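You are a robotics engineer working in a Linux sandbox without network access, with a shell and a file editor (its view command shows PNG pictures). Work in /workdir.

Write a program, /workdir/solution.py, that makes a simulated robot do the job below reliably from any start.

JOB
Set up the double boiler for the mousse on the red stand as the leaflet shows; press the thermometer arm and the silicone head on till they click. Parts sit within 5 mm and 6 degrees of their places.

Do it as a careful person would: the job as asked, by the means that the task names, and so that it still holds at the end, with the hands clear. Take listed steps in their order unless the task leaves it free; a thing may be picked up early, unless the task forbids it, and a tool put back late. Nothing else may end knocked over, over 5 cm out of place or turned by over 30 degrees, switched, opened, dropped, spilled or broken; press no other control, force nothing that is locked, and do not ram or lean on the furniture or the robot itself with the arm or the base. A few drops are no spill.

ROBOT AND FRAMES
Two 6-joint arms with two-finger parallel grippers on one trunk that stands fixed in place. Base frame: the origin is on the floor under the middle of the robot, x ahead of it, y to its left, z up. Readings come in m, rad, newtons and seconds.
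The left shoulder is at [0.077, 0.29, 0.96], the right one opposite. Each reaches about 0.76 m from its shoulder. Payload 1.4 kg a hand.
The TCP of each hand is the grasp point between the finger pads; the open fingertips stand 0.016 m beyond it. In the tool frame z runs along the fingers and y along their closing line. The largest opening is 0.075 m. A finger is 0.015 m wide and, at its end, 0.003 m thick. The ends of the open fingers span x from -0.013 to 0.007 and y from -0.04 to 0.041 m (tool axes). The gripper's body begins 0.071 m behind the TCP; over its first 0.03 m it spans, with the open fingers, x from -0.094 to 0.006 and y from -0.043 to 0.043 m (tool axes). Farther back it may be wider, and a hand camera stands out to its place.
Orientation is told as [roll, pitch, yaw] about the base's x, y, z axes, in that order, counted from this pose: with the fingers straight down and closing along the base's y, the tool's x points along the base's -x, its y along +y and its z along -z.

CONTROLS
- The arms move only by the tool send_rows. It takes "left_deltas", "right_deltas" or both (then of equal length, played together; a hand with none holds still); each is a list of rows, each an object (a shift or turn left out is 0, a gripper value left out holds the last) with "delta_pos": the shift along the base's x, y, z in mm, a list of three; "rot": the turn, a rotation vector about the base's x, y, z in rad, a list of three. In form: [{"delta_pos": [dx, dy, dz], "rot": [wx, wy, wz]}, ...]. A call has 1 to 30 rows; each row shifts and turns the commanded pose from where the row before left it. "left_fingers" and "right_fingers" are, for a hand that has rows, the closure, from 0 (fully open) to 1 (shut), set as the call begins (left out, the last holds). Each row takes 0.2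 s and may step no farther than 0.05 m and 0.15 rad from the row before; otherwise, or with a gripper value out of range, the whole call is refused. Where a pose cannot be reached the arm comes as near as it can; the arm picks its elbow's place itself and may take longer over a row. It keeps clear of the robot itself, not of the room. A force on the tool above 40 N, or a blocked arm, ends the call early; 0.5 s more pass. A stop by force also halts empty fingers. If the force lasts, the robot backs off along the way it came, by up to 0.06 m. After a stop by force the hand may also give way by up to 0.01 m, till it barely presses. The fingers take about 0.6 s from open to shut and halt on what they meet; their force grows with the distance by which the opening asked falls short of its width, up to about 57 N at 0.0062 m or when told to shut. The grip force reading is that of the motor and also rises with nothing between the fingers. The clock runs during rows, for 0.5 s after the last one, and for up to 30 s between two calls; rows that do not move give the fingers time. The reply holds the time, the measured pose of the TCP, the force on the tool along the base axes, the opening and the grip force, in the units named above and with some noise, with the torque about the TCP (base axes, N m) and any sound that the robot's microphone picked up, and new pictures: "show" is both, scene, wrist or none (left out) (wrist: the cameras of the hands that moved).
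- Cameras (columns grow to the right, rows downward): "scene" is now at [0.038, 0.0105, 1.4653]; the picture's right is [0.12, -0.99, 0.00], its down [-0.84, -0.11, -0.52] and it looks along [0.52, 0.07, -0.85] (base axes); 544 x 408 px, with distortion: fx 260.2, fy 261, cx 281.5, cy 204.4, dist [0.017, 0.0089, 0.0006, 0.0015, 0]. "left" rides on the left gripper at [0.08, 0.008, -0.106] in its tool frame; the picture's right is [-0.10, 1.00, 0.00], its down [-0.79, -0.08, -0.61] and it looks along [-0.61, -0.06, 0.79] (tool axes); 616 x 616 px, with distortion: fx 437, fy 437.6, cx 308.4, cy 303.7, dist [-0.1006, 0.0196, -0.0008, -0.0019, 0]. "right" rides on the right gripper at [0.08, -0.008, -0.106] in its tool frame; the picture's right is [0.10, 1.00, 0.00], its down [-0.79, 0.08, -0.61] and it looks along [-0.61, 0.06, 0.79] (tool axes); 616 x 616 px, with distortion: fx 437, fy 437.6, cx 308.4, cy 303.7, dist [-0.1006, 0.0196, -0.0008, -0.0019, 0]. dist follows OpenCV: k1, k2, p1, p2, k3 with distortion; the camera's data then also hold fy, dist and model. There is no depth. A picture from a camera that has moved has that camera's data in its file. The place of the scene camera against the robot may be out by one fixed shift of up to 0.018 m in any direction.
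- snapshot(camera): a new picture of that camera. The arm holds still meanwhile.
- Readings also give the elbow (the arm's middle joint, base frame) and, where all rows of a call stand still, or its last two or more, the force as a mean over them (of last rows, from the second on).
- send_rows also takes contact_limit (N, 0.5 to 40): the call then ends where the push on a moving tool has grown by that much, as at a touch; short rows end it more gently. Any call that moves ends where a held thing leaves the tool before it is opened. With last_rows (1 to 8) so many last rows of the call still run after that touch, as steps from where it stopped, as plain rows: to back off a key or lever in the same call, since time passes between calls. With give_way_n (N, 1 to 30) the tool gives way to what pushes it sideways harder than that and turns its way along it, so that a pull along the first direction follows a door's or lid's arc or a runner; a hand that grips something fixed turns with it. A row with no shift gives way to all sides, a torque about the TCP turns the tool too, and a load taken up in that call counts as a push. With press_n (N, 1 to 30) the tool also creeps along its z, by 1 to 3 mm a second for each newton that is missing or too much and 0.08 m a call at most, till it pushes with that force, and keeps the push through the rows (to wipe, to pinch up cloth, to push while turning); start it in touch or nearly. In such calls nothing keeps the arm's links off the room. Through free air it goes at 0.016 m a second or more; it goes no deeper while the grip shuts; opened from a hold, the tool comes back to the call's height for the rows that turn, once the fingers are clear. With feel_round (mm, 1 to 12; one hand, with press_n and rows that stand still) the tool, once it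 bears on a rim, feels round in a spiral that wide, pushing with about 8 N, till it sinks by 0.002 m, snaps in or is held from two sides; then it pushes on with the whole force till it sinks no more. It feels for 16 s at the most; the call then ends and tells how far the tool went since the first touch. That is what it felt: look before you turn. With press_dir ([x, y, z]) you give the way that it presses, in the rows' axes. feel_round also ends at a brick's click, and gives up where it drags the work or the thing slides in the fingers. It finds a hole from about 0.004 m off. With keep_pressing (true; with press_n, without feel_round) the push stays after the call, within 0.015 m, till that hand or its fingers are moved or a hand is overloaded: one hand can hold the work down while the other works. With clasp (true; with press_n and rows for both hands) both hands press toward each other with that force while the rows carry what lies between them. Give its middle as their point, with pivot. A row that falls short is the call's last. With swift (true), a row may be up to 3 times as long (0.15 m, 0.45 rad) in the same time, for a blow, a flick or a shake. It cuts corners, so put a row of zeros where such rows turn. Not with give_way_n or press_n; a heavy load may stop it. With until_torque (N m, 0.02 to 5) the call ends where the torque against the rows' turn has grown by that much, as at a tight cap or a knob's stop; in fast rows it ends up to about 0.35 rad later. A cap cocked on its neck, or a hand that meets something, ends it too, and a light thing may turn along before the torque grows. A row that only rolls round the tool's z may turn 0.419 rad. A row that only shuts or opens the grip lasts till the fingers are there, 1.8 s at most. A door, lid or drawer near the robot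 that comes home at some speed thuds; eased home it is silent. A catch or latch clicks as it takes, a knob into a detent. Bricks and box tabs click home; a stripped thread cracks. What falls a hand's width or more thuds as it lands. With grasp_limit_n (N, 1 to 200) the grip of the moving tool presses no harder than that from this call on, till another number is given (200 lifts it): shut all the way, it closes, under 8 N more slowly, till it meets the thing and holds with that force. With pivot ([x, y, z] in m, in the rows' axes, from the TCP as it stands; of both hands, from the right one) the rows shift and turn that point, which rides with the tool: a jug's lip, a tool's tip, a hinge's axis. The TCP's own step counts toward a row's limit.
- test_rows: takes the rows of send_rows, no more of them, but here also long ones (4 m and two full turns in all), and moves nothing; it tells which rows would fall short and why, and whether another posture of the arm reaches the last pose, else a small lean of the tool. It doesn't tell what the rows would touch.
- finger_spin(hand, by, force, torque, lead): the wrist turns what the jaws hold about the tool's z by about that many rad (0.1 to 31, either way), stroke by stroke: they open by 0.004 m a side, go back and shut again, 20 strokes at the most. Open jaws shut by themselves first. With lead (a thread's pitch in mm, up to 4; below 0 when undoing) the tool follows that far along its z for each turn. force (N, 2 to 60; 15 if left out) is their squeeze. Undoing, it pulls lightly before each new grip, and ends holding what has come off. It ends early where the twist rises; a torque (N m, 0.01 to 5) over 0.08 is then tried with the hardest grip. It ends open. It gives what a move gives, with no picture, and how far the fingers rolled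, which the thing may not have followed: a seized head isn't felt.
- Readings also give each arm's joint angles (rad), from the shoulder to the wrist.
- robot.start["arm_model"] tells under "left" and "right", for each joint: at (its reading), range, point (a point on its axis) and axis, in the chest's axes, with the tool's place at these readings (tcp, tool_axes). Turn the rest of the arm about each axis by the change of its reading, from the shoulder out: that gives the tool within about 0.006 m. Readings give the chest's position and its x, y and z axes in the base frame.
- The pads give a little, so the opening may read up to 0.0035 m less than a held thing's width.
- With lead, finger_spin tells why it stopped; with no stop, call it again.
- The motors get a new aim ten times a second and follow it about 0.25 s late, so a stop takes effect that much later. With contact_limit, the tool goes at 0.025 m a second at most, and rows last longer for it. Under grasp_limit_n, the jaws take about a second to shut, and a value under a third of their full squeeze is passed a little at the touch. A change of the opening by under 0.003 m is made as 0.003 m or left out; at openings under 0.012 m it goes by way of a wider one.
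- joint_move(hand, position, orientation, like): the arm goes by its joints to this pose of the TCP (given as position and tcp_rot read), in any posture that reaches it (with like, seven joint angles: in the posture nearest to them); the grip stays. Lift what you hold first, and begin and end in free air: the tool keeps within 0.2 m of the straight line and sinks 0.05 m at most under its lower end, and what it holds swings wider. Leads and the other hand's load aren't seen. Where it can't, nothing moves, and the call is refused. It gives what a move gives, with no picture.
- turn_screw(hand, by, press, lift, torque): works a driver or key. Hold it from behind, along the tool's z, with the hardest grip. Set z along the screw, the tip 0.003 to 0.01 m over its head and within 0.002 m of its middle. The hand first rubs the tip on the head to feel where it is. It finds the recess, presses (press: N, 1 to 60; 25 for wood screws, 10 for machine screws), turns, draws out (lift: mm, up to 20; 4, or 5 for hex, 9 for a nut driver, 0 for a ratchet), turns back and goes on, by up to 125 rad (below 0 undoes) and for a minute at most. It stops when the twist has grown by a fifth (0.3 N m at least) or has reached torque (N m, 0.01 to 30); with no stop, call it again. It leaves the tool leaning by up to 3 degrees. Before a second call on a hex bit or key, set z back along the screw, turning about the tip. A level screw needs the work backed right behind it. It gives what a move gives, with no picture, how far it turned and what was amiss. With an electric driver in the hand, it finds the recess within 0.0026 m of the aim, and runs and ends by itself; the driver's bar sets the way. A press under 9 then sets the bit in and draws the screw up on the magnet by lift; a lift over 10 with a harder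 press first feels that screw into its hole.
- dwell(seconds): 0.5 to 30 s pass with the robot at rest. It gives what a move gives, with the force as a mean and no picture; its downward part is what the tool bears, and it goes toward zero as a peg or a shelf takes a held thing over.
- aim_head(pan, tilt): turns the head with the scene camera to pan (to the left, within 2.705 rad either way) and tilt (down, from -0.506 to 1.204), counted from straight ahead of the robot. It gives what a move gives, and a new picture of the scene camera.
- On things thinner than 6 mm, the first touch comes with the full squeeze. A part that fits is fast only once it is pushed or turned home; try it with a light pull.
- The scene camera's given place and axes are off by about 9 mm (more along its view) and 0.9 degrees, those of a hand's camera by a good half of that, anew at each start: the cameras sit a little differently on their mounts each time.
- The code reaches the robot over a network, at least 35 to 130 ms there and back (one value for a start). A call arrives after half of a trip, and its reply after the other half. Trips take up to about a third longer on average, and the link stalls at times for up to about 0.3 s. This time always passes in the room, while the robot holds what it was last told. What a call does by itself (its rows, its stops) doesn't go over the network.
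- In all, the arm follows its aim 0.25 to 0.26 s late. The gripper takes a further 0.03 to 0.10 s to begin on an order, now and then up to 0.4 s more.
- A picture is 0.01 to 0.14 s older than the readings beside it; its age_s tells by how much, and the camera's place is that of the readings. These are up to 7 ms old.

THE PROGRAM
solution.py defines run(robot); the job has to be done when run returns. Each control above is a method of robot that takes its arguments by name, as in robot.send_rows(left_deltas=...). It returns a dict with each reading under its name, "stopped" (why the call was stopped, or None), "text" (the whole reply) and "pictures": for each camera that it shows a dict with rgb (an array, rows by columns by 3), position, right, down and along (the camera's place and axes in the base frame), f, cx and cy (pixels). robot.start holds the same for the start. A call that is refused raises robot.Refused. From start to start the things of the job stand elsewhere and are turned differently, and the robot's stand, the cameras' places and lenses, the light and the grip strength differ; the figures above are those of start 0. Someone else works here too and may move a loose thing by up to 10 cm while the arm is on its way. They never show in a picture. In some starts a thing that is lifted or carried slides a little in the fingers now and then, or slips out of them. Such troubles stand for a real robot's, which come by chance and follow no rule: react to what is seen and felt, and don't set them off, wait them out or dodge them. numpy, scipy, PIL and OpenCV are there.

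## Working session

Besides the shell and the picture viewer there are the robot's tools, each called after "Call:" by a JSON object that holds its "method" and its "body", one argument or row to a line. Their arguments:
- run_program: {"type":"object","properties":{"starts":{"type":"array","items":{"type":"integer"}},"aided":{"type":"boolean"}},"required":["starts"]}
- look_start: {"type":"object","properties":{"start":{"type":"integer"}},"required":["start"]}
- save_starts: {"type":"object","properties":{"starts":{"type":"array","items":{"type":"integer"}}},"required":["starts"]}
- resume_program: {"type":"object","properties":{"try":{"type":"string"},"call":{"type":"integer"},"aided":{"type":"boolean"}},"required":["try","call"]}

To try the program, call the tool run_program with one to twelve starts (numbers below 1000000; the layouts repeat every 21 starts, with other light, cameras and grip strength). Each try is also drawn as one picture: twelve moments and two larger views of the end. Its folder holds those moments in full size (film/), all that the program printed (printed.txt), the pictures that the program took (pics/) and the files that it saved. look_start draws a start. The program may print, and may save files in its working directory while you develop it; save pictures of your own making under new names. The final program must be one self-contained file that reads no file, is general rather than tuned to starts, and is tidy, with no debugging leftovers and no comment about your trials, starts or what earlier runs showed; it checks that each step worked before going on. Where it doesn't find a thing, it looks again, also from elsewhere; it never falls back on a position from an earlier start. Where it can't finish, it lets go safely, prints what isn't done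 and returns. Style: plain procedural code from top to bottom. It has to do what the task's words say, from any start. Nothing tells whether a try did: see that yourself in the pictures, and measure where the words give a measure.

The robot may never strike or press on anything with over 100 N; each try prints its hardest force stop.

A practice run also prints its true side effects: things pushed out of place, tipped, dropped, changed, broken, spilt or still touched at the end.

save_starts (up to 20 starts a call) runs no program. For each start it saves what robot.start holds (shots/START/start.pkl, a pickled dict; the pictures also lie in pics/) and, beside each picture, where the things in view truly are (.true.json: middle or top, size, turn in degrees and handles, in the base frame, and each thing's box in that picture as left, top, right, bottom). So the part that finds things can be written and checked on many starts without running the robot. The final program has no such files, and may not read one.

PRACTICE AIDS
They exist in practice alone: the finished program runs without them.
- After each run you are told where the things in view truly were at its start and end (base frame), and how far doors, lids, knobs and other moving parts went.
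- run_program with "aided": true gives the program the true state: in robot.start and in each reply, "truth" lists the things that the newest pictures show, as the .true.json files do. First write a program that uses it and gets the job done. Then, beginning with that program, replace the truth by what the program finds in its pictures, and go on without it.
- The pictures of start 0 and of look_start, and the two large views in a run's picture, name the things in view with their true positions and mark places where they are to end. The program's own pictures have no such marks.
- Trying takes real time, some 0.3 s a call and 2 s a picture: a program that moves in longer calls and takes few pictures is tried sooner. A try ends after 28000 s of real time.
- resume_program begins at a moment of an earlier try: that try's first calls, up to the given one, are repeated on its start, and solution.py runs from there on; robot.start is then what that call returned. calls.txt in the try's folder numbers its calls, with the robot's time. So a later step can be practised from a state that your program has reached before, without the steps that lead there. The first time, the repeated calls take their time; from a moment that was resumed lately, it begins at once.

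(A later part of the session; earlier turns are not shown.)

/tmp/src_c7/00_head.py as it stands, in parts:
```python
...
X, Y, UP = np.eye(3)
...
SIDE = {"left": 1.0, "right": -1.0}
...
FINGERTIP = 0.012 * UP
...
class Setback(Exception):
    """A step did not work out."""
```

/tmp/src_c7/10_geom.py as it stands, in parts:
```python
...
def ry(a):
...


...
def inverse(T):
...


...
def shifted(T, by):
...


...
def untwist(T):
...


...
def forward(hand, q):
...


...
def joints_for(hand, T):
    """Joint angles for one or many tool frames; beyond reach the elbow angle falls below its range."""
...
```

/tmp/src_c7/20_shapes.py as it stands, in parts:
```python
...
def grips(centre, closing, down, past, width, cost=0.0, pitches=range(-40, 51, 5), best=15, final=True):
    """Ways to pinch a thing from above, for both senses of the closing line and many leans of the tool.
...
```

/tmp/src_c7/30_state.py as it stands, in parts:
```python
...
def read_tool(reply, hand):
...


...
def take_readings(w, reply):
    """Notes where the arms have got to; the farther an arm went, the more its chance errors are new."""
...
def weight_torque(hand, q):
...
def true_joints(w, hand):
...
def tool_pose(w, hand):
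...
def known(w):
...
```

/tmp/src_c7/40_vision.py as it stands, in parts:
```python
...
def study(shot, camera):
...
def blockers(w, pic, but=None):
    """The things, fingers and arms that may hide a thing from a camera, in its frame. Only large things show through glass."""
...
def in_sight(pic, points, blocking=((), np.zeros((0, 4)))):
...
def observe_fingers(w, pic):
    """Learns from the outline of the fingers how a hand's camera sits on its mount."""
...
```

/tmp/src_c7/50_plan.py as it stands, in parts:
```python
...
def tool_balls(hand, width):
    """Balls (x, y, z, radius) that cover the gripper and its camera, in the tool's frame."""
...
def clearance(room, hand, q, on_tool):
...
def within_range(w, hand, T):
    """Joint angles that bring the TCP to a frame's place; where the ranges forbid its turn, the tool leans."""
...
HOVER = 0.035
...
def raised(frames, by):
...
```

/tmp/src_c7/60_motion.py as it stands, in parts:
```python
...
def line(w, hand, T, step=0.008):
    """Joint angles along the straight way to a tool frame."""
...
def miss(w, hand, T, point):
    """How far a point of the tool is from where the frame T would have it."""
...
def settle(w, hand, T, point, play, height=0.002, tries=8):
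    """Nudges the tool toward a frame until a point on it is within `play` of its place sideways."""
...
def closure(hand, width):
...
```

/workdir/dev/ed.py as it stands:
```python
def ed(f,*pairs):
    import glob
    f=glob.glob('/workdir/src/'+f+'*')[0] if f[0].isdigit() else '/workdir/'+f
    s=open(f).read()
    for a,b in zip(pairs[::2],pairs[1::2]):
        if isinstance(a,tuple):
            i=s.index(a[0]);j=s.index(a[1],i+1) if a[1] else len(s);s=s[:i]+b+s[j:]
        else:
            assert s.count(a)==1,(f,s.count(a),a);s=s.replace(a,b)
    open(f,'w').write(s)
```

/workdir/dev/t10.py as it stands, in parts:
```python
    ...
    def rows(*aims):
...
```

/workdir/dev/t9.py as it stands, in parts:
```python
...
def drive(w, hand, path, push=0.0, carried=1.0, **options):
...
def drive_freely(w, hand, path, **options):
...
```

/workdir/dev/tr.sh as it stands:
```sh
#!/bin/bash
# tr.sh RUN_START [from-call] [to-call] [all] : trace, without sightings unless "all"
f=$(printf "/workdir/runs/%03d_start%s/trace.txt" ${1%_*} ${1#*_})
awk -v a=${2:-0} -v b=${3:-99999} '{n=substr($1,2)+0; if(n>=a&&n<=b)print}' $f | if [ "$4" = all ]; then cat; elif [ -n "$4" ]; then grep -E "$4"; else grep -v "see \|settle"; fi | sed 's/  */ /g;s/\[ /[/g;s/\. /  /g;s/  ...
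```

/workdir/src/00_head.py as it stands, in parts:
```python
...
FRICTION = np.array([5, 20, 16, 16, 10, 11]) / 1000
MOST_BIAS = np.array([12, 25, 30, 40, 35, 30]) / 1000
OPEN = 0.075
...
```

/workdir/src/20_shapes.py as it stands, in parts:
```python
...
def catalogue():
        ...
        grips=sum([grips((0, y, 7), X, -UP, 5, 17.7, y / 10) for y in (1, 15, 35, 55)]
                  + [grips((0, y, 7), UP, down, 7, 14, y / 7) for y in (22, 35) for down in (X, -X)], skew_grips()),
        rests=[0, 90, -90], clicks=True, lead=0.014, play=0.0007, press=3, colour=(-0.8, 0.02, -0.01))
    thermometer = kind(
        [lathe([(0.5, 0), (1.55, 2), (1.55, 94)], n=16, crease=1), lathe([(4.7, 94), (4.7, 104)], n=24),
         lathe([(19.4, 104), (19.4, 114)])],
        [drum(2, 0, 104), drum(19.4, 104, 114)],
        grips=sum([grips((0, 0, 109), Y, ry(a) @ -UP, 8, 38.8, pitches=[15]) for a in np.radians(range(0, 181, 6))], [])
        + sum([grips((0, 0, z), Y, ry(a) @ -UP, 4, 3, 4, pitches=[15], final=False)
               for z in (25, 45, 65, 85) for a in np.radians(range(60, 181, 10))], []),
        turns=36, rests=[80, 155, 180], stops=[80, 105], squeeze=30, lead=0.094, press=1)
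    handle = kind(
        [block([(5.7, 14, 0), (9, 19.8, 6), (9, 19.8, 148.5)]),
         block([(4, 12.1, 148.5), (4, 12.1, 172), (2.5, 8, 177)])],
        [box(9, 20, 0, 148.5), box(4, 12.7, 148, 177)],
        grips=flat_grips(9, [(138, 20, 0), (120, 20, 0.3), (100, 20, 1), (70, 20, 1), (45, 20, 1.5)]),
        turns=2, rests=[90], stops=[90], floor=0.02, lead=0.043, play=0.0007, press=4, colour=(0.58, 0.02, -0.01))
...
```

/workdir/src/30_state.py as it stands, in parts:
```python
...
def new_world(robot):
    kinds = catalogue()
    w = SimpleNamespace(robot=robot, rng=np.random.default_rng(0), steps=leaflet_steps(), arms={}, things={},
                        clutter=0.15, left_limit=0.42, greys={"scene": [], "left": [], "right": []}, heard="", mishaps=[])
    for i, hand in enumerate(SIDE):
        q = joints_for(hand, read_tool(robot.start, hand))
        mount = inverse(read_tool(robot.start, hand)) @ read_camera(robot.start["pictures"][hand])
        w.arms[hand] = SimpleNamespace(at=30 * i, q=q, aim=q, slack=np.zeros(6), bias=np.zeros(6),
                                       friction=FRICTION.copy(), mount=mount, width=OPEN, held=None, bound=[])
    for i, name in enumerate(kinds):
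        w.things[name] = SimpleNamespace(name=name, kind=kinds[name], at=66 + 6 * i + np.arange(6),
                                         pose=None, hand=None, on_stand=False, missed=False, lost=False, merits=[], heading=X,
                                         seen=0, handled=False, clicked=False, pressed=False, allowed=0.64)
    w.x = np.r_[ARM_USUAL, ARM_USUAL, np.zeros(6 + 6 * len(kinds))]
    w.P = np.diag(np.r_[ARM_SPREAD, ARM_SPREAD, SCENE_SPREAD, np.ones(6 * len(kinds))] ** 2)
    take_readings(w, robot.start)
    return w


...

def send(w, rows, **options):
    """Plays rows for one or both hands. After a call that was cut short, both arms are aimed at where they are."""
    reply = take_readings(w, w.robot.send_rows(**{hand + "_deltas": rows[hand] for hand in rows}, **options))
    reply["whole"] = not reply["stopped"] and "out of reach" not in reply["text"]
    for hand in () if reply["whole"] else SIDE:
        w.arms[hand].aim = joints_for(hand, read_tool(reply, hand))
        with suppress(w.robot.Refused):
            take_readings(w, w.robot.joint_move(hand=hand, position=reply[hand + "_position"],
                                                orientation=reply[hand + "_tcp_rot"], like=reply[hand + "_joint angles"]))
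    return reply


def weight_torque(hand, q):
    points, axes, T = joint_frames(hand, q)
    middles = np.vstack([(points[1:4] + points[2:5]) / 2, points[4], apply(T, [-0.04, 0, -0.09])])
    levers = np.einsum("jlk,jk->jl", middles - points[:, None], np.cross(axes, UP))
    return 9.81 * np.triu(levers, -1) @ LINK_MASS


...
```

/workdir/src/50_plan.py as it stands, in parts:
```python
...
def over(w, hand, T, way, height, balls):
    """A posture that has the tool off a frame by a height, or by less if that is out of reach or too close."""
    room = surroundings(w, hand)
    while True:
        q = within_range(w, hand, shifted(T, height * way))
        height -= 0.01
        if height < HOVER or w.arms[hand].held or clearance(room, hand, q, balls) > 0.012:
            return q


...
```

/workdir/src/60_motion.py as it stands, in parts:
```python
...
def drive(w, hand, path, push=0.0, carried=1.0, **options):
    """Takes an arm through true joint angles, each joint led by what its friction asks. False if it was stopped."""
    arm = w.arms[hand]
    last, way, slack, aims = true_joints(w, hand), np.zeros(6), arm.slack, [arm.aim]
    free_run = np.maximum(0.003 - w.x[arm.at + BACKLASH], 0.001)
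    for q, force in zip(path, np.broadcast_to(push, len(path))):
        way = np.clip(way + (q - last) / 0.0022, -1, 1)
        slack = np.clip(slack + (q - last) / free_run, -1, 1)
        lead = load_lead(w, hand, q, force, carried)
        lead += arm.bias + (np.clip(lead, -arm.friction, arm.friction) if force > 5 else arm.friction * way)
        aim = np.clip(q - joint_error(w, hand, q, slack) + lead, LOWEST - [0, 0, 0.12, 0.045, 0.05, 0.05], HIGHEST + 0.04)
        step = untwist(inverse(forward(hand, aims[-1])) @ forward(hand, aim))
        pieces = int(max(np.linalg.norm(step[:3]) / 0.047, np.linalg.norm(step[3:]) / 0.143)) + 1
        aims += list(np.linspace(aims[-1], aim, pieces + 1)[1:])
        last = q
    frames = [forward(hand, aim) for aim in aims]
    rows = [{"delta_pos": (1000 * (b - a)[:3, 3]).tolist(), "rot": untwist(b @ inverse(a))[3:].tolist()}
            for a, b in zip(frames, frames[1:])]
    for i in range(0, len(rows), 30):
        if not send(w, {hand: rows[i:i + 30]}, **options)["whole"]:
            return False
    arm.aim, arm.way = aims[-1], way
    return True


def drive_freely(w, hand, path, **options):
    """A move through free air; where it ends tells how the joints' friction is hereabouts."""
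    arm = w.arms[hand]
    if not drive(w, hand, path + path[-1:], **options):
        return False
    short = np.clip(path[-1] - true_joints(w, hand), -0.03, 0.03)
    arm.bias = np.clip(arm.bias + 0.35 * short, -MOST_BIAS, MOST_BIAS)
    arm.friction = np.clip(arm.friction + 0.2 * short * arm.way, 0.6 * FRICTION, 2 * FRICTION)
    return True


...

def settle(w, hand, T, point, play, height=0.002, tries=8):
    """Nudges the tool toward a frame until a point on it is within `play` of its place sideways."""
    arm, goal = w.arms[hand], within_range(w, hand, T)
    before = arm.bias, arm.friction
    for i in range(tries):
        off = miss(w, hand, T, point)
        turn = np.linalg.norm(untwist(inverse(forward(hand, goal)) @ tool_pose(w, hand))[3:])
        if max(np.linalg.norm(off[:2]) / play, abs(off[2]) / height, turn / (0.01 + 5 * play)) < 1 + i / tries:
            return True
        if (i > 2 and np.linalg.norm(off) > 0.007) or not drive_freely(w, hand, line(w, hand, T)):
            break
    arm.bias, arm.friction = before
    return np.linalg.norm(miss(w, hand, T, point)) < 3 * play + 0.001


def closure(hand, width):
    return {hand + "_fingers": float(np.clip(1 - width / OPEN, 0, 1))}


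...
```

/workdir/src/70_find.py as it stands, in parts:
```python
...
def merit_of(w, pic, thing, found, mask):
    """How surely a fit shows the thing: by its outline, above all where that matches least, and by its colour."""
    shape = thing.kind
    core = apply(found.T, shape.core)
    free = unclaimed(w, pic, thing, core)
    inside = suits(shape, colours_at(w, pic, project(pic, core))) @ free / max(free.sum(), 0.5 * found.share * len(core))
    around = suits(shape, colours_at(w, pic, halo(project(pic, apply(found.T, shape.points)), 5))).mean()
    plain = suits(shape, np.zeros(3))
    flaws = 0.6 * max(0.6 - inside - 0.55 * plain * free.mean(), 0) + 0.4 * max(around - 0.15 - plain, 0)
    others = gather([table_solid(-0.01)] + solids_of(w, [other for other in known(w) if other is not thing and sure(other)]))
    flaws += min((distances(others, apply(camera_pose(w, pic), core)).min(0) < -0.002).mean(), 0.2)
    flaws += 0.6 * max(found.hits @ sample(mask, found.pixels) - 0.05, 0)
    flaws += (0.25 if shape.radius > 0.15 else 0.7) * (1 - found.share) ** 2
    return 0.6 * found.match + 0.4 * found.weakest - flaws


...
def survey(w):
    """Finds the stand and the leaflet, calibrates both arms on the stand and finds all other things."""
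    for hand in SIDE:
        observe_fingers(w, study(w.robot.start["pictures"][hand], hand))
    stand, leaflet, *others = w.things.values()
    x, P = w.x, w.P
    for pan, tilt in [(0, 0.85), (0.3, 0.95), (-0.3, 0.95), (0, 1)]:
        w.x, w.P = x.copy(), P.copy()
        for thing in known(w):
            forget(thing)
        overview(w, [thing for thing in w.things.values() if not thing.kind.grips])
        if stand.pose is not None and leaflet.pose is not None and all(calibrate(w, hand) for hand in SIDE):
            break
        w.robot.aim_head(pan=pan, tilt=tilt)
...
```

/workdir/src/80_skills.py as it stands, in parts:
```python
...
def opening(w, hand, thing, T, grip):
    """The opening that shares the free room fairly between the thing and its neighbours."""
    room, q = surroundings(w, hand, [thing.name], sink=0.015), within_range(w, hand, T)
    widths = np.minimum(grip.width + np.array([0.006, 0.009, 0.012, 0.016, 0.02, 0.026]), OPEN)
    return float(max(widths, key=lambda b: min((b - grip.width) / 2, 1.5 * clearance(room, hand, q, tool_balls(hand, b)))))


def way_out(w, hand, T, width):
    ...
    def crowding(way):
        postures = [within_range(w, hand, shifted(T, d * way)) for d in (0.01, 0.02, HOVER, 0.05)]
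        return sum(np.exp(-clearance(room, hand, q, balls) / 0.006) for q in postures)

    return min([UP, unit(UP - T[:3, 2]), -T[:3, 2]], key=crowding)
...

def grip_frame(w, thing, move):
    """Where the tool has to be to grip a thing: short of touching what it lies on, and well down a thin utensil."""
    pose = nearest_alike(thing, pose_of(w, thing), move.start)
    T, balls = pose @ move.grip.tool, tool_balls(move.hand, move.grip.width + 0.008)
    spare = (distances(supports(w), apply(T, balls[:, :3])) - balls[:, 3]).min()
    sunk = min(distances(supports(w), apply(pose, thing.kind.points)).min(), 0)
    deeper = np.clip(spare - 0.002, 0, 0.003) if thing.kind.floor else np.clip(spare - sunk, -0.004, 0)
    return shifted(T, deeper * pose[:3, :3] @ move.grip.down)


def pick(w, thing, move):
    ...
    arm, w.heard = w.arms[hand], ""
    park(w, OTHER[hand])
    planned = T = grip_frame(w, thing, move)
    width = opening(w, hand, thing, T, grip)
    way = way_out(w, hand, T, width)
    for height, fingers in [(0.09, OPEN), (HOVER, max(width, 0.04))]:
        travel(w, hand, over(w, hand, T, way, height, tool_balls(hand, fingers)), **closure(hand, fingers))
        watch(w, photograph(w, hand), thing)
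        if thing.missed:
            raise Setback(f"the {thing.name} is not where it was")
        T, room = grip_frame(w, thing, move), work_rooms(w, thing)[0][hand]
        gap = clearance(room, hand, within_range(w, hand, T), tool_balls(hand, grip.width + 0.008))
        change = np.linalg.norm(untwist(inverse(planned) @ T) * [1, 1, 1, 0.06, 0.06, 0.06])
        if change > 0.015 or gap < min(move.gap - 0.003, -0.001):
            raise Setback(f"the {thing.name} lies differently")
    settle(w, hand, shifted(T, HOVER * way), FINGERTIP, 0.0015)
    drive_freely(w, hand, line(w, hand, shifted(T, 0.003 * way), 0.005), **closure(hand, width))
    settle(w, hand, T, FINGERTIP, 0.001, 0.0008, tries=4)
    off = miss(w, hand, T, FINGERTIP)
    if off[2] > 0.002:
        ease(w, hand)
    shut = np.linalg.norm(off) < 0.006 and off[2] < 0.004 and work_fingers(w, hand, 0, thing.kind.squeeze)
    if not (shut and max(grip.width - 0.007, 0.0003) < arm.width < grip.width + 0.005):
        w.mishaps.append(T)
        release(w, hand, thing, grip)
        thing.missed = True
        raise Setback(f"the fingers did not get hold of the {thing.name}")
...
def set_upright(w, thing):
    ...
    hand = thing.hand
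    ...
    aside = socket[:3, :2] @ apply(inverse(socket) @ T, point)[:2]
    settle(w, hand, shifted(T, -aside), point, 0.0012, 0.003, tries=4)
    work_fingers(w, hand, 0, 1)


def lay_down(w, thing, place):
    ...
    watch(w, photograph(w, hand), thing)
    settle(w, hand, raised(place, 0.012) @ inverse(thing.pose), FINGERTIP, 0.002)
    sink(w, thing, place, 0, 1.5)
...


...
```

```bash
cd /workdir/dev; python3 - <<'E'
from ed import ed
ed('60','''        lead += arm.bias + (np.clip(lead, -arm.friction, arm.friction) if force > 5 else arm.friction * way)
''','''        burden = np.eye(6)[1] * (weight_torque(hand, q) - 8.5) / 1000
        friction = arm.friction + 1.75 * burden
        lead += arm.bias - 0.55 * burden + (np.clip(lead, -friction, friction) if force > 5 else friction * way)
''','''    """A move through free air; where it ends tells how the joints' friction is hereabouts."""''',
'''    """A move through free air; where it ends tells how the joints' friction is hereabouts.

    How far a nearly straight arm is stretched varies by chance, so that part of the shortfall tells nothing.
    """''','''    short = np.clip(path[-1] - true_joints(w, hand), -0.03, 0.03)
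''','''    short, elbow = path[-1] - true_joints(w, hand), path[-1][2]
    chance = 0.019 / np.sin(elbow - 0.24) * (elbow < 1.2)
    short = np.clip(short - STRETCH * np.clip(STRETCH @ short, -chance, chance), -0.03, 0.03)
''',('def settle','def closure'),'''def settle(w, hand, T, point, play, height=0.002, relent=0.125):
    """Nudges the tool toward a frame until a point on it is within `play` of its place sideways, asking less each time."""
    arm, goal = w.arms[hand], within_range(w, hand, T)
    before, far_off = (arm.bias, arm.friction), 0
    for i in range(8):
        off = miss(w, hand, T, point)
        turn = np.linalg.norm(untwist(inverse(forward(hand, goal)) @ tool_pose(w, hand))[3:])
        if max(np.linalg.norm(off[:2]) / play, abs(off[2]) / height, turn / (0.01 + 5 * play)) < 1 + i * relent:
            return True
        far_off = far_off + 1 if np.linalg.norm(off) > 0.005 else 0
        if far_off > 3 or not drive_freely(w, hand, line(w, hand, T)):
            break
    arm.bias, arm.friction = before
    return np.linalg.norm(miss(w, hand, T, point)) < 3 * play + 0.001


''')
ed('00','''MOST_BIAS =''','''STRETCH = np.array([0, 1, -2, 1, 0, 0]) / np.sqrt(6)
MOST_BIAS =''')
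ed('30',('def send(','def weight_torque'),'''def aim_here(w, reply):
    """Aims both arms at where they were read to be, so that their aims are known."""
    for hand in SIDE:
        w.arms[hand].aim = joints_for(hand, read_tool(reply, hand))
        with suppress(w.robot.Refused):
            take_readings(w, w.robot.joint_move(hand=hand, position=reply[hand + "_position"],
                                                orientation=reply[hand + "_tcp_rot"], like=reply[hand + "_joint angles"]))


def send(w, rows, **options):
    """Plays rows for one or both hands; the reply also tells whether all of them were played."""
    reply = take_readings(w, w.robot.send_rows(**{hand + "_deltas": rows[hand] for hand in rows}, **options))
    reply["whole"] = not reply["stopped"] and "out of reach" not in reply["text"]
    if not reply["whole"]:
        aim_here(w, reply)
    return reply


''','''    take_readings(w, robot.start)
    return w''','''    take_readings(w, robot.start)
    return w''')
ed('70','''        observe_fingers(w, study(w.robot.start["pictures"][hand], hand))
''','''        observe_fingers(w, study(w.robot.start["pictures"][hand], hand))
    aim_here(w, w.robot.start)
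''','''    flaws += (0.25 if shape.radius > 0.15 else 0.7) * (1 - found.share) ** 2
''','''    hidden = 1 - max(found.share, in_sight(pic, core, blockers(w, pic, thing)).mean())
    flaws += (0.25 if shape.radius > 0.15 else 0.7) * hidden ** 2
''')
ed('50','''    """A posture that has the tool off a frame by a height, or by less if that is out of reach or too close."""''','''    """A posture that has the tool off a frame by a height, or by less if that stretches the arm or is too close."""''',
'''or clearance(room, hand, q, balls) > 0.012:''','''or (q[2] > 0.56 and clearance(room, hand, q, balls) > 0.012):''')
ed('80','''sink=0.015), within_range''','''sink=0.007), within_range''',
'''        return sum(np.exp(-clearance(room, hand, q, balls) / 0.006) for q in postures)
''','''        return sum(np.exp(-clearance(room, hand, q, balls) / 0.006) + max(0.56 - q[2], 0) for q in postures)
''','''        if thing.missed:
            raise Setback(f"the {thing.name} is not where it was")''','''        if thing.missed:
            w.mishaps.append(T)
            raise Setback(f"the {thing.name} is not where it was")''',
'''def grip_frame(w, thing, move):''','''def grip_frame(w, thing, move, gap=0.008):''','''tool_balls(move.hand, move.grip.width + 0.008)
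    spare''','''tool_balls(move.hand, move.grip.width + gap)
    spare''',
'''    settle(w, hand, shifted(T, HOVER * way), FINGERTIP, 0.0015)
''','''    settle(w, hand, shifted(T, HOVER * way), FINGERTIP, 0.0015, relent=0.4)
''','''    settle(w, hand, T, FINGERTIP, 0.001, 0.0008, tries=4)
''','''    settle(w, hand, T, FINGERTIP, 0.001, 0.0008, relent=0.5)
    if grip.width < 0.004:
        T = grip_frame(w, thing, move, 0)
        drive(w, hand, [within_range(w, hand, T)] * 4, **closure(hand, 0.008))
''','''0.0012, 0.003, tries=4)''','''0.0012, 0.003, relent=0.25)''',
'''    settle(w, hand, raised(place, 0.012) @ inverse(thing.pose), FINGERTIP, 0.002)''','''    settle(w, hand, raised(place, 0.012) @ inverse(thing.pose), FINGERTIP, 0.002, relent=0.4)''')
ed('20','''        + sum([grips((0, 0, z), Y, ry(a) @ -UP, 4, 3, 4, pitches=[15], final=False)''','''        + sum([grips((0, 0, z), Y, ry(a) @ -UP, 3 + z / 12, 3, 5.5 - z / 50, pitches=[15], final=False)''')
E
python3 g5.py 26_40 thermometer "[16,18,30,31]"; ./tr.sh 26_62 425 460 'MOVE|SETB|AGAIN|FOUND|see ...?.? beech' | head -24; for r in 26_43 26_52; do ./tr.sh $r 0 999 'sink|PLACED beech|settle|fingers [lr][a-z]* [0-9]' | grep -B5 "PLACED beech"; done
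```

```text
16 r 0 true m0.84 w0.73 sh0.48 merit 0.72 [ 0.76 -0.42  0.89] spot 0.72/0.84@2 0.28/0.58@240 0.25/0.39@170 0.24/0.31@212
18 r 0 true m0.91 w0.84 sh0.48 merit 0.73 [ 0.36 -0.06  0.67] spot 0.72/0.90@2 0.53/0.70@277 0.48/0.62@304 0.45/0.53@239
30 r 0 true m0.88 w0.86 sh0.48 merit 0.80 [0.2  1.13 1.28] spot 0.78/0.87@2 0.61/0.68@177 0.36/0.43@231 0.20/0.41@258
31 r 0 true m0.81 w0.66 sh0.48 merit 0.68 [ 0.82 -0.74  0.23] spot 0.68/0.80@1 0.47/0.51@177 0.31/0.41@235 0.26/0.47@335
[434 p154] see r153 beech sp m0.44 w0.25 s2 sh0.30 [0.9 1.3 1.2] [0.2 1.8 -0.1]
[434 p154] see r153 beech sp m0.49 w0.23 s2 sh0.30 wide [3.3 4.5 1.4] [1.1 1.2 1 ]
[434 p154] see l154 beech sp m0.57 w0.33 s1 sh0.74 [-1.1 -0.1 -0.2] [-0.1 -1.1 -0.1]
[434 p154] see l154 beech sp m0.89 w0.68 s6 sh0.56 wide [11.8 0.2 0.6] [1.4 -2.9 0.4]
[434 p154] see r153 beech sp m0.36 w0.04 s4 sh0.32 [-0 4.2 4.2] [-0.3 -0.1 0.2]
[434 p154] AGAIN beech sp
[436 p155] see l155 beech sp m0.61 w0.11 s1 sh0.64 [0.5 1.1 0.9] [-0.3 -0.1 0.2]
[436 p155] see l155 beech sp m0.69 w0.15 s1 sh0.65 wide [2.1 -1.7 0.5] [0.4 -0.1 -0.1]
[438 p156] see r156 beech sp m0.41 w0.13 s1 sh0.75 [-0.4 1.7 1.3] [-0.2 -0.1 0.2]
[438 p156] see r156 beech sp m0.75 w0.56 s7 sh0.77 wide [5.7 7.4 3.2] [-0 0.8 2.4]
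[438 p156] AGAIN done beech sp [7.1 9.3 3.8] [8.2 4.8 -17.4 -0.3 0.5 3.5]
[438 p156] MOVE beech sp right gap 12 grip [0 0 184.] from [579 27 729.] q [42 42 97 -36 127 8.]
[441 p157] see r157 beech sp m0.15 w0.12 s1 sh0.58 [-0 -0.6 0.9] [0.1 -0.2 -0.4]
[441 p157] see r157 beech sp m0.40 w0.04 s4 sh0.59 wide [1.6 -4.7 2.2] [0.9 -0.1 -1.4]
[441 p157] SETBACK the beech sp is not where it was
[441 p157] AGAIN beech sp
[443 p158] see l158 beech sp m0.26 w0.17 s0 sh0.83 [-0.3 -0.3 0.2] [-0 0.1 -0.1]
[443 p158] see l158 beech sp m0.81 w0.58 s9 sh0.77 wide [-2.7 -9.1 2.3] [1 0.3 -5.2]
[443 p158] AGAIN done beech sp [-2 -10.9 2 ] [6.1 -6.1 -15.4 0.7 0.8 -1.6]
[443 p158] MOVE beech sp left gap 2 grip [0 0 184.] from [576 17 731.] q [38 36 96 -17 124 14.]
[446 p159] see l159 beech sp m0.47 w0.08 s27 sh0.55 [-1 4 5.2] [-0.7 -0.5 1.4]
[446 p159] see l159 beech sp m0.46 w0.10 s4 sh0.56 wide [-0.5 4 3.7] [-0.7 -0.4 0.3]
[446 p159] SETBACK the beech sp is not where it was
[446 p159] AGAIN beech sp
[453 p163] sink to 32 push 3: [-0.8 -0.7 31.7 0.1 -0 -0.2] F [0.1, 0.5, 2.9]
[455 p163] sink to 0 push 4: [-0.1 -0.1 -1.6 0 0 -0.1] F [3.3, 1.4, -1.6]
[456 p163] settle True n0 [0.2 -0.3 -0 ] bias [2.5 0.1 -12.1 0.2 10.1 3.7]
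[457 p163] fingers right 0 -> 46.4 4.7
[459 p163] fingers right 58 -> 58.6 0.1
[461 p165] PLACED beech sp [-3.5 0.3 -0.8 -0.1 -2.2 0.1] 
[432 p156] sink to 32 push 3: [0.1 -0.4 31.7 -0 0 -0.1] F [0.6, 0.3, 1.4]
[434 p156] sink to 0 push 4: [0 -1.3 -2.2 -0.2 0 -0.1] F [-3.5, -2.3, 5.8]
[435 p156] settle True n0 [0.3 -0.4 -0 ] bias [0.7 4.2 -5.8 -11.4 -1.9 1.8]
[436 p156] fingers right 0 -> 46.0 5.9
[438 p156] fingers right 58 -> 58.1 0.1
[440 p158] PLACED beech sp [4.7 -0.3 -1.1 0.1 2.6 0.6] MISSED
--
[468 p170] sink to 32 push 3: [1.5 -1 34 -0.3 -0.4 0.1] F [0.4, -0.4, 3.0]
[470 p170] sink to 0 push 4: [-0.1 0.9 -1.1 0.2 0 0.1] F [-0.3, 0.0, 1.7]
[471 p170] settle True n0 [-0.2 0.4 0 ] bias [-2.6 -3.7 -8.8 2.1 -4.8 1.8]
[472 p170] fingers left 0 -> 45.2 6.0
[474 p170] fingers left 61 -> 61.2 0.1
[476 p172] PLACED beech sp [4.4 1.2 -1.2 -0.1 2.6 0 ] MISSED
```

```bash
cd /workdir && ls && wc -l src/* && cat dev/mk.sh && cat dev/log.py | head -150
```

```text
dev
pics
runs
shots
solution.py
src
start0
    47 src/00_head.py
   122 src/10_geom.py
   248 src/20_shapes.py
   209 src/30_state.py
   251 src/40_vision.py
   377 src/50_plan.py
   157 src/60_motion.py
   390 src/70_find.py
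   234 src/80_skills.py
   100 src/90_run.py
  2135 total
#!/bin/bash
# mk.sh final | mk.sh [extra dev files]
cd /workdir
if [ "$1" = final ]; then cat src/*.py > solution.py; else cat src/*.py "$@" dev/log.py > solution.py; fi
python3 -c "exec(open('solution.py').read())" && wc -l solution.py

# ==== development logging
import pickle as _pk, time as _tm, traceback as _tb
np.set_printoptions(precision=1, suppress=True, linewidth=220)
LOG = []; EV = []; _W = []; NPIC = [0]
def say(*a): print(f"[{len(LOG)-1} t{LOG[-1]['t']:.0f} p{NPIC[0]-1}]", *a, file=_OUT, flush=True)
def _snap():
    if not _W: return None
    w = _W[0]
    return dict(x=w.x.copy(), P=w.P.copy(), things={t.name: (t.pose, t.hand, list(t.merits), {k: getattr(t, k, None) for k in ('first', 'on_stand', 'lost', 'pressed', 'missed', 'handled', 'clicked', 'allowed', 'heading')}) for t in w.things.values()}, arms={h: dict(q=a.q, slack=a.slack, width=a.width) for h, a in w.arms.items()},
                misc={k: getattr(w, k, None) for k in ('clutter', 'centre', 'steps', 'left_limit', 'table')}, greys={c: [np.median(g, 0)] if g else [] for c, g in w.greys.items()})
class _Robot:
    def __init__(s, r): s.r = r; s.start = r.start; s.Refused = r.Refused; LOG.append({k: v for k, v in r.start.items() if k != 'pictures'})
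    def __getattr__(s, n):
        def f(**k):
            r = getattr(s.r, n)(**k); e = dict(r); e['call'] = (n, k); e['pictures'] = {}
            for c, p in r['pictures'].items():
                e['pictures'][c] = {**p, 'rgb': cv2.imencode('.png', p['rgb'])[1]}; NPIC[0] += 1
            LOG.append(e)
            odd = [l for l in r['text'].split('\n') if l.split(':')[0] not in r or 'heard' in l]
            if r['stopped'] or odd: say('REPLY', r['stopped'], odd)
            return r
        return f
def _wrap(name, after=None, before=None):
    if name not in globals(): return
    g = globals()[name]
    def f(*a, **k):
        b = before(*a, **k) if before else None
        r = g(*a, **k)
        if after: after(r, b, *a, **k)
        return r
    globals()[name] = f
_wrap('new_world', lambda r, b, *a: _W.append(r))
_wrap('photograph', lambda r, b, *a: (LOG[-1].update(state=_snap()), [setattr(p, 'n', NPIC[0] - len(LOG[-1]['pictures']) + list(LOG[-1]['pictures']).index(p.camera)) for p in r]))
_wrap('sighting', lambda r, b, w, pic, t, leeway=0, **k: r and (EV.append((getattr(pic, 'n', -1), t.name, r.T, r.match)), say(f"   see {pic.camera[0]}{getattr(pic, 'n', -1)} {t.name} m{r.match:.2f} w{r.weakest:.2f} s{r.surprise:.0f} sh{r.share:.2f}", 'wide' * (np.ndim(leeway) > 0), pose_of(w, t)[:3, :3] @ r.change[:3] * 1000, np.degrees(r.change[3:]))))
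_wrap('observe_fingers', lambda r, b, w, pic: say('fingers', pic.camera, r, w.x[w.arms[pic.camera].at + MOUNT] * 1000))
_wrap('settle', lambda r, b, w, h, T, p, play, *a, **k: say(f'   settle {r} n{len(LOG)-b}', miss(w, h, T, p) * 1000, 'bias', w.arms[h].bias * 1000), lambda *a, **k: len(LOG))
_mv = lambda r, b, w, t, *a, **k: r and say('MOVE', t.name, r.hand, f'gap {r.gap*1000:.0f} grip', r.grip.centre * 1000, 'from', (pose_of(w, t)[:3, 3] * 1000).round(), '' if r.stop is None else f'STOP {(r.stop[:3, 3] * 1000).round()}', 'q', np.degrees(joints_for(r.hand, r.start @ r.grip.tool)).round())
_wrap('choose_move', _mv); _wrap('choose_press', lambda r, *a: r and (say('REGRIP'), _mv(r, *a)))
_wrap('review', lambda r, b, w: say('REVIEW', *[f"{n[-4:]}:{np.linalg.norm(e[:3])*1000:.1f}/{np.degrees(np.linalg.norm(e[3:])):.0f}" for n in w.steps for e in [place_error(w, w.things[n])]]))
_wrap('sink', lambda r, b, w, t, place, h, push, **k: say(f'   sink to {h*1000:.0f} push {push}:', untwist(inverse(place) @ pose_of(w, t)) * [1000, 1000, 1000, 57.3, 57.3, 57.3], 'F', LOG[-1][t.hand + '_contact_force']))
_wrap('work_fingers', lambda r, b, w, h, width, *a: say(f'   fingers {h} {width*1000:.0f} -> {w.arms[h].width*1000:.1f}', LOG[-1][h + '_grasp_force']))
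_wrap('press_home', lambda r, b, w, t, home: say('   press', w.heard, [round(e[t.hand + '_position'][2] * 1000, 1) for e in LOG[b - 1:]], untwist(inverse(home) @ pose_of(w, t)) * [1000, 1000, 1000, 57.3, 57.3, 57.3]), lambda *a, **k: len(LOG))
_wrap('drive', lambda r, b, w, h, path, push=0, *a, **k: LOG[-1].update(drive=dict(h=h, q0=b[0], bias=b[1], fr=b[2], goal=path[-1], q=true_joints(w, h), push=np.max(push), n=len(path), ok=r, way=getattr(w.arms[h], 'way', 0), held=w.arms[h].held and w.arms[h].held.name)), lambda w, h, *a, **k: (true_joints(w, h), w.arms[h].bias, w.arms[h].friction))
_wrap('spot', lambda r, b, w, pic, t, *a, **k: r and say('FOUND', t.name, pic.camera, getattr(pic, 'n', -1), middle_of(w, t) * 1000, [round(float(m), 2) for m in t.merits], 'tilt', round(np.degrees(np.arccos(t.pose[2, 2] * .99999)))))
_wrap('seat', lambda r, b, w, t, *a: say('PLACED', t.name, place_error(w, t) * [1e3, 1e3, 1e3, 57.3, 57.3, 57.3], 'click' * bool(t.clicked), 'MISSED' * bool(t.missed)))
_wrap('find_again', lambda r, b, w, t: say('AGAIN done', t.name, (middle_of(w, t) - b) * 1000, place_error(w, t) * [1e3, 1e3, 1e3, 57.3, 57.3, 57.3] if t.on_stand else ''), lambda w, t: (say('AGAIN', t.name), middle_of(w, t))[1])
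_wrap('survey', lambda r, b, w: (LOG[-1].update(surveyed=_snap()), say('SURVEYED', [(t.name[-5:], [int(100 * m) for m in t.merits]) for t in known(w) if t.merits])))
_init = Setback.__init__
Setback.__init__ = lambda s, *a: (_init(s, *a), say('SETBACK', *a))[0]
_run = run
def run(robot):
    global _OUT
    _OUT = open('trace.txt', 'w'); t0 = _tm.process_time()
    try: _run(_Robot(robot))
    finally:
        say('END cpu', round(_tm.process_time() - t0))
        _pk.dump(dict(log=LOG, ev=EV, end=_snap()), open('dev.pkl', 'wb'))
```

```bash
cd /workdir && cat src/80_skills.py
```

```text
# ---------------------------------------------------------------- picking and placing

def opening(w, hand, thing, T, grip):
    """The opening that shares the free room fairly between the thing and its neighbours."""
    room, q = surroundings(w, hand, [thing.name], sink=0.007), within_range(w, hand, T)
    widths = np.minimum(grip.width + np.array([0.006, 0.009, 0.012, 0.016, 0.02, 0.026]), OPEN)
    return float(max(widths, key=lambda b: min((b - grip.width) / 2, 1.5 * clearance(room, hand, q, tool_balls(hand, b)))))


def way_out(w, hand, T, width):
    """The direction in which the open hand comes clear best from a grip."""
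    room, balls = surroundings(w, hand, sink=0.008), tool_balls(hand, width)

    def crowding(way):
        postures = [within_range(w, hand, shifted(T, d * way)) for d in (0.01, 0.02, HOVER, 0.05)]
        return sum(np.exp(-clearance(room, hand, q, balls) / 0.006) + max(0.56 - q[2], 0) for q in postures)

    return min([UP, unit(UP - T[:3, 2]), -T[:3, 2]], key=crowding)


def work_fingers(w, hand, width, force):
    """Opens or shuts the fingers at rest; False if that was stopped."""
    return send(w, {hand: [{"delta_pos": [0, 0, 0]}] * 6}, **closure(hand, width), grasp_limit_n=force)["whole"]


def ease(w, hand):
    """Takes all push off an arm."""
    drive(w, hand, [true_joints(w, hand)] * 2, carried=0)


def release(w, hand, thing, grip):
    """Opens the fingers and draws the hand clear."""
    arm = w.arms[hand]
    ease(w, hand)
    if arm.held:
        pose, arm.held = pose_of(w, thing), None
        set_pose(w, thing, pose, doubt(pose, pose[:3, 3], np.eye(3), [0.002] * 3 + [0.03] * 3))
    T = tool_pose(w, hand)
    width = opening(w, hand, thing, T, grip)
    work_fingers(w, hand, width, 200)
    drive_freely(w, hand, line(w, hand, shifted(T, 0.05 * way_out(w, hand, T, width)), 0.005))


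def grip_frame(w, thing, move, gap=0.008):
    """Where the tool has to be to grip a thing: short of touching what it lies on, and well down a thin utensil."""
    pose = nearest_alike(thing, pose_of(w, thing), move.start)
    T, balls = pose @ move.grip.tool, tool_balls(move.hand, move.grip.width + gap)
    spare = (distances(supports(w), apply(T, balls[:, :3])) - balls[:, 3]).min()
    sunk = min(distances(supports(w), apply(pose, thing.kind.points)).min(), 0)
    deeper = np.clip(spare - 0.002, 0, 0.003) if thing.kind.floor else np.clip(spare - sunk, -0.004, 0)
    return shifted(T, deeper * pose[:3, :3] @ move.grip.down)


def pick(w, thing, move):
    """Goes over a thing, looks at it twice on the way down, and grips it."""
    hand, grip = move.hand, move.grip
    arm, w.heard = w.arms[hand], ""
    park(w, OTHER[hand])
    planned = T = grip_frame(w, thing, move)
    width = opening(w, hand, thing, T, grip)
    way = way_out(w, hand, T, width)
    for height, fingers in [(0.09, OPEN), (HOVER, max(width, 0.04))]:
        travel(w, hand, over(w, hand, T, way, height, tool_balls(hand, fingers)), **closure(hand, fingers))
        watch(w, photograph(w, hand), thing)
        if thing.missed:
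            w.mishaps.append(T)
            raise Setback(f"the {thing.name} is not where it was")
        T, room = grip_frame(w, thing, move), work_rooms(w, thing)[0][hand]
        gap = clearance(room, hand, within_range(w, hand, T), tool_balls(hand, grip.width + 0.008))
        change = np.linalg.norm(untwist(inverse(planned) @ T) * [1, 1, 1, 0.06, 0.06, 0.06])
        if change > 0.015 or gap < min(move.gap - 0.003, -0.001):
            raise Setback(f"the {thing.name} lies differently")
    settle(w, hand, shifted(T, HOVER * way), FINGERTIP, 0.0015, relent=0.4)
    drive_freely(w, hand, line(w, hand, shifted(T, 0.003 * way), 0.005), **closure(hand, width))
    settle(w, hand, T, FINGERTIP, 0.001, 0.0008, relent=0.5)
    if grip.width < 0.004:
        T = grip_frame(w, thing, move, 0)
        drive(w, hand, [within_range(w, hand, T)] * 4, **closure(hand, 0.008))
    off = miss(w, hand, T, FINGERTIP)
    if off[2] > 0.002:
        ease(w, hand)
    shut = np.linalg.norm(off) < 0.006 and off[2] < 0.004 and work_fingers(w, hand, 0, thing.kind.squeeze)
    if not (shut and max(grip.width - 0.007, 0.0003) < arm.width < grip.width + 0.005):
        w.mishaps.append(T)
        release(w, hand, thing, grip)
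        thing.missed = True
        raise Setback(f"the fingers did not get hold of the {thing.name}")
    origin = nearest_alike(thing, pose_of(w, thing), move.start)
    pose = twist(untwist(inverse(tool_pose(w, hand)) @ origin @ grip.tool) * [1, 0, 1, 0, 1, 0]) @ inverse(grip.tool)
    set_pose(w, thing, pose, doubt(pose, FINGERTIP, np.eye(3), [0.0015, 0.0007, 0.0015, 0.03, 0.03, 0.03]), hand)
    loosen(w, thing, doubt(np.eye(4), grip.centre, np.eye(3), [0] * 5 + [grip.swing]))
    thing.handled = True
    arm.held, arm.grip, arm.hold_width, arm.origin = thing, grip, arm.width, origin


def lift(w, thing):
    """Raises a thing straight up, out of whatever it stands in; looks how it sits in the fingers, and ahead."""
    hand, pose, error = thing.hand, pose_of(w, thing), place_error(w, thing)
    depth = thing.kind.lead - error[2] if np.linalg.norm(error[:2]) < 0.02 else 0
    if thing.name == "thermometer" and pose[2, 2] > 0.9:
        depth = max(depth, TABLE + HOLDER[2] + thing.kind.lead - pose[2, 3])
    drive_freely(w, hand, line(w, hand, shifted(tool_pose(w, hand), (0.015 + max(depth, 0.02)) * UP), 0.006))
    check_hold(w, hand)
    watch(w, photograph(w, hand), thing)
    watch(w, photograph(w, "scene"))


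def second_view(w, hand, point, directions, but):
    """Takes a hand to where it sees a point from the side, if it can from another side than it did before."""
    def liking(rays, q):
        return sum(2.5 * (unit(rays[:, :2]) @ unit(d[:2])) ** 2 for d in directions[-2:]) - 1.5 * rays[:, 2]

    for distance, slant in [((0.19, 0.26), (0.6, 1.25)), ((0.22, 0.4), (0.3, 1.4))]:
        q = viewpoints(w, hand, point, distance, slant, liking, but)[0]
        if q is not None:
            travel(w, hand, q, **closure(hand, OPEN))
            directions.append(point - (tool_pose(w, hand) @ camera_mount(w, hand))[:3, 3])
            return


def line_up(w, thing, directions):
    """Brings a held thing just over its place, as seen from its own hand and from two sides by the other one."""
    hand, kind = thing.hand, thing.kind
    stand, base, seen, misses = w.things["stand"], w.things[w.steps[thing.name][0]], 0, 0
    for i in range(6):
        if i < 2 or not seen:
            second_view(w, OTHER[hand], apply(goal_of(w, thing), (kind.lead + 0.012) * UP), directions, [thing.name])
        seen += watch(w, photograph(w, hand, OTHER[hand]), base, thing) > 0 and max(stand.seen, base.seen) > 0
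        check_hold(w, hand)
        if stand.missed:
            seen, misses = 0, misses + 1
            if misses == 2:
                break
            continue
        T = raised(home_of(w, thing), kind.lead + (0.006 if seen else 0.02)) @ inverse(thing.pose)
        off = miss(w, hand, T, thing.pose[:3, 3])
        if i and seen and np.linalg.norm(off[:2]) < kind.play * (1 + i / 4) and off[2] < 0.005:
            break
        if not settle(w, hand, T, thing.pose[:3, 3], kind.play) and i:
            return False
    return seen > 0


def sink(w, thing, place, height, push):
    """Lowers a held thing to a height over a place, leaning on it if it stays above; gives the height reached."""
    hand = thing.hand
    path = line(w, hand, raised(place, height) @ inverse(thing.pose), 0.004)
    drive(w, hand, path)
    if height == 0 or (pose_of(w, thing) - place)[2, 3] > height + 0.003:
        drive(w, hand, path[-1:] * 3, push=np.linspace(push / 3, push, 3), carried=0.5)
    check_hold(w, hand)
    return (pose_of(w, thing) - place)[2, 3]


def press_home(w, thing, home):
    """Presses a held thing down and eases off again, a little harder each time, until a click is heard."""
    for force in (17, 21, 25, 29):
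        if "snap" not in w.heard:
            halfway = raised(home, max((pose_of(w, thing) - home)[2, 3], 0) / 2) @ inverse(thing.pose)
            stroke = force * np.array([0.15, 0.3, 0.6, 0.8, 1, 1, 1, 1, 1, 0.7, 0.4, 0.1, 0])
            drive(w, thing.hand, [within_range(w, thing.hand, halfway)] * len(stroke), push=stroke, carried=0)


def set_upright(w, thing):
    """Stands a held utensil straight in its socket, where it has play, and slackens the grip so that it stays so."""
    hand = thing.hand
    ease(w, hand)
    socket = goal_of(w, w.things["spatula handle"] if thing.kind.clicks else thing)
    T, point = tool_pose(w, hand), apply(thing.pose, w.arms[hand].grip.centre)
    aside = socket[:3, :2] @ apply(inverse(socket) @ T, point)[:2]
    settle(w, hand, shifted(T, -aside), point, 0.0012, 0.003, relent=0.25)
    work_fingers(w, hand, 0, 1)


def lay_down(w, thing, place):
    hand = thing.hand
    arm = w.arms[hand]
    travel(w, hand, over(w, hand, place @ inverse(thing.pose), UP, 0.025, moving_balls(w, hand)))
    watch(w, photograph(w, hand), thing)
    settle(w, hand, raised(place, 0.012) @ inverse(thing.pose), FINGERTIP, 0.002, relent=0.4)
    sink(w, thing, place, 0, 1.5)
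    release(w, hand, thing, arm.grip)
    thing.missed = thing.lost = abs(tilt_of(place) - thing.kind.rests[0]) > 20


def carry(w, thing):
    """Takes a held thing over its place, in the turn in which it goes in best."""
    hand = thing.hand
    way = ways_to_put(w, thing, as_held=True).get((hand, HELD))
    if not way:
        raise Setback(f"the place of the {thing.name} is out of reach in this grip")
    T = way.pose @ inverse(thing.pose)
    travel(w, hand, over(w, hand, T, UP, thing.kind.lead + 0.025, moving_balls(w, hand)))
    w.arms[hand].bound = [within_range(w, hand, T)]


def enter(w, thing):
    """Carries a lifted thing to its place and starts it into it. If the stand is gone, it waits aside meanwhile."""
    hand, lead, directions = thing.hand, thing.kind.lead, []
    aside = true_joints(w, hand)
    for _ in range(3):
        carry(w, thing)
        if line_up(w, thing, directions):
            if sink(w, thing, home_of(w, thing), max(lead - 0.011, 0), 3) < max(lead - 0.005, 0.004):
                return
        w.arms[hand].bound = []
        park(w, OTHER[hand])
        loosen(w, thing, 2 * leeway_of(w, thing))
        lift(w, thing)
        if w.things["stand"].missed:
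            travel(w, hand, aside)
        check_fixtures(w)
    w.mishaps.append(home_of(w, thing) @ inverse(thing.pose))
    raise Setback(f"the {thing.name} does not go in")


def seat(w, thing):
    """Lowers a held thing all the way into its place, presses it home if it has to click, lets go and looks at it."""
    hand, kind, home = thing.hand, thing.kind, home_of(w, thing)
    arm = w.arms[hand]
    thing.pressed = can_press(thing, arm.grip)
    if thing.pressed:
        press_home(w, thing, home)
    elif kind.lead > 0.01:
        sink(w, thing, home, 0, kind.press)
    thing.clicked = kind.clicks and "snap" in w.heard
    if kind.floor:
        set_upright(w, thing)
    release(w, hand, thing, arm.grip)
    arm.bound = []
    thing.allowed = min(thing.allowed + 0.12, 1)
    beside = [other for other in known(w) if other.on_stand and other is not thing
              and (other.kind is kind or other.name == w.steps[thing.name][0])]
    thing.missed = watch(w, photograph(w, hand, OTHER[hand]), *beside, thing) < 0.4 or not sits(w, thing)
```

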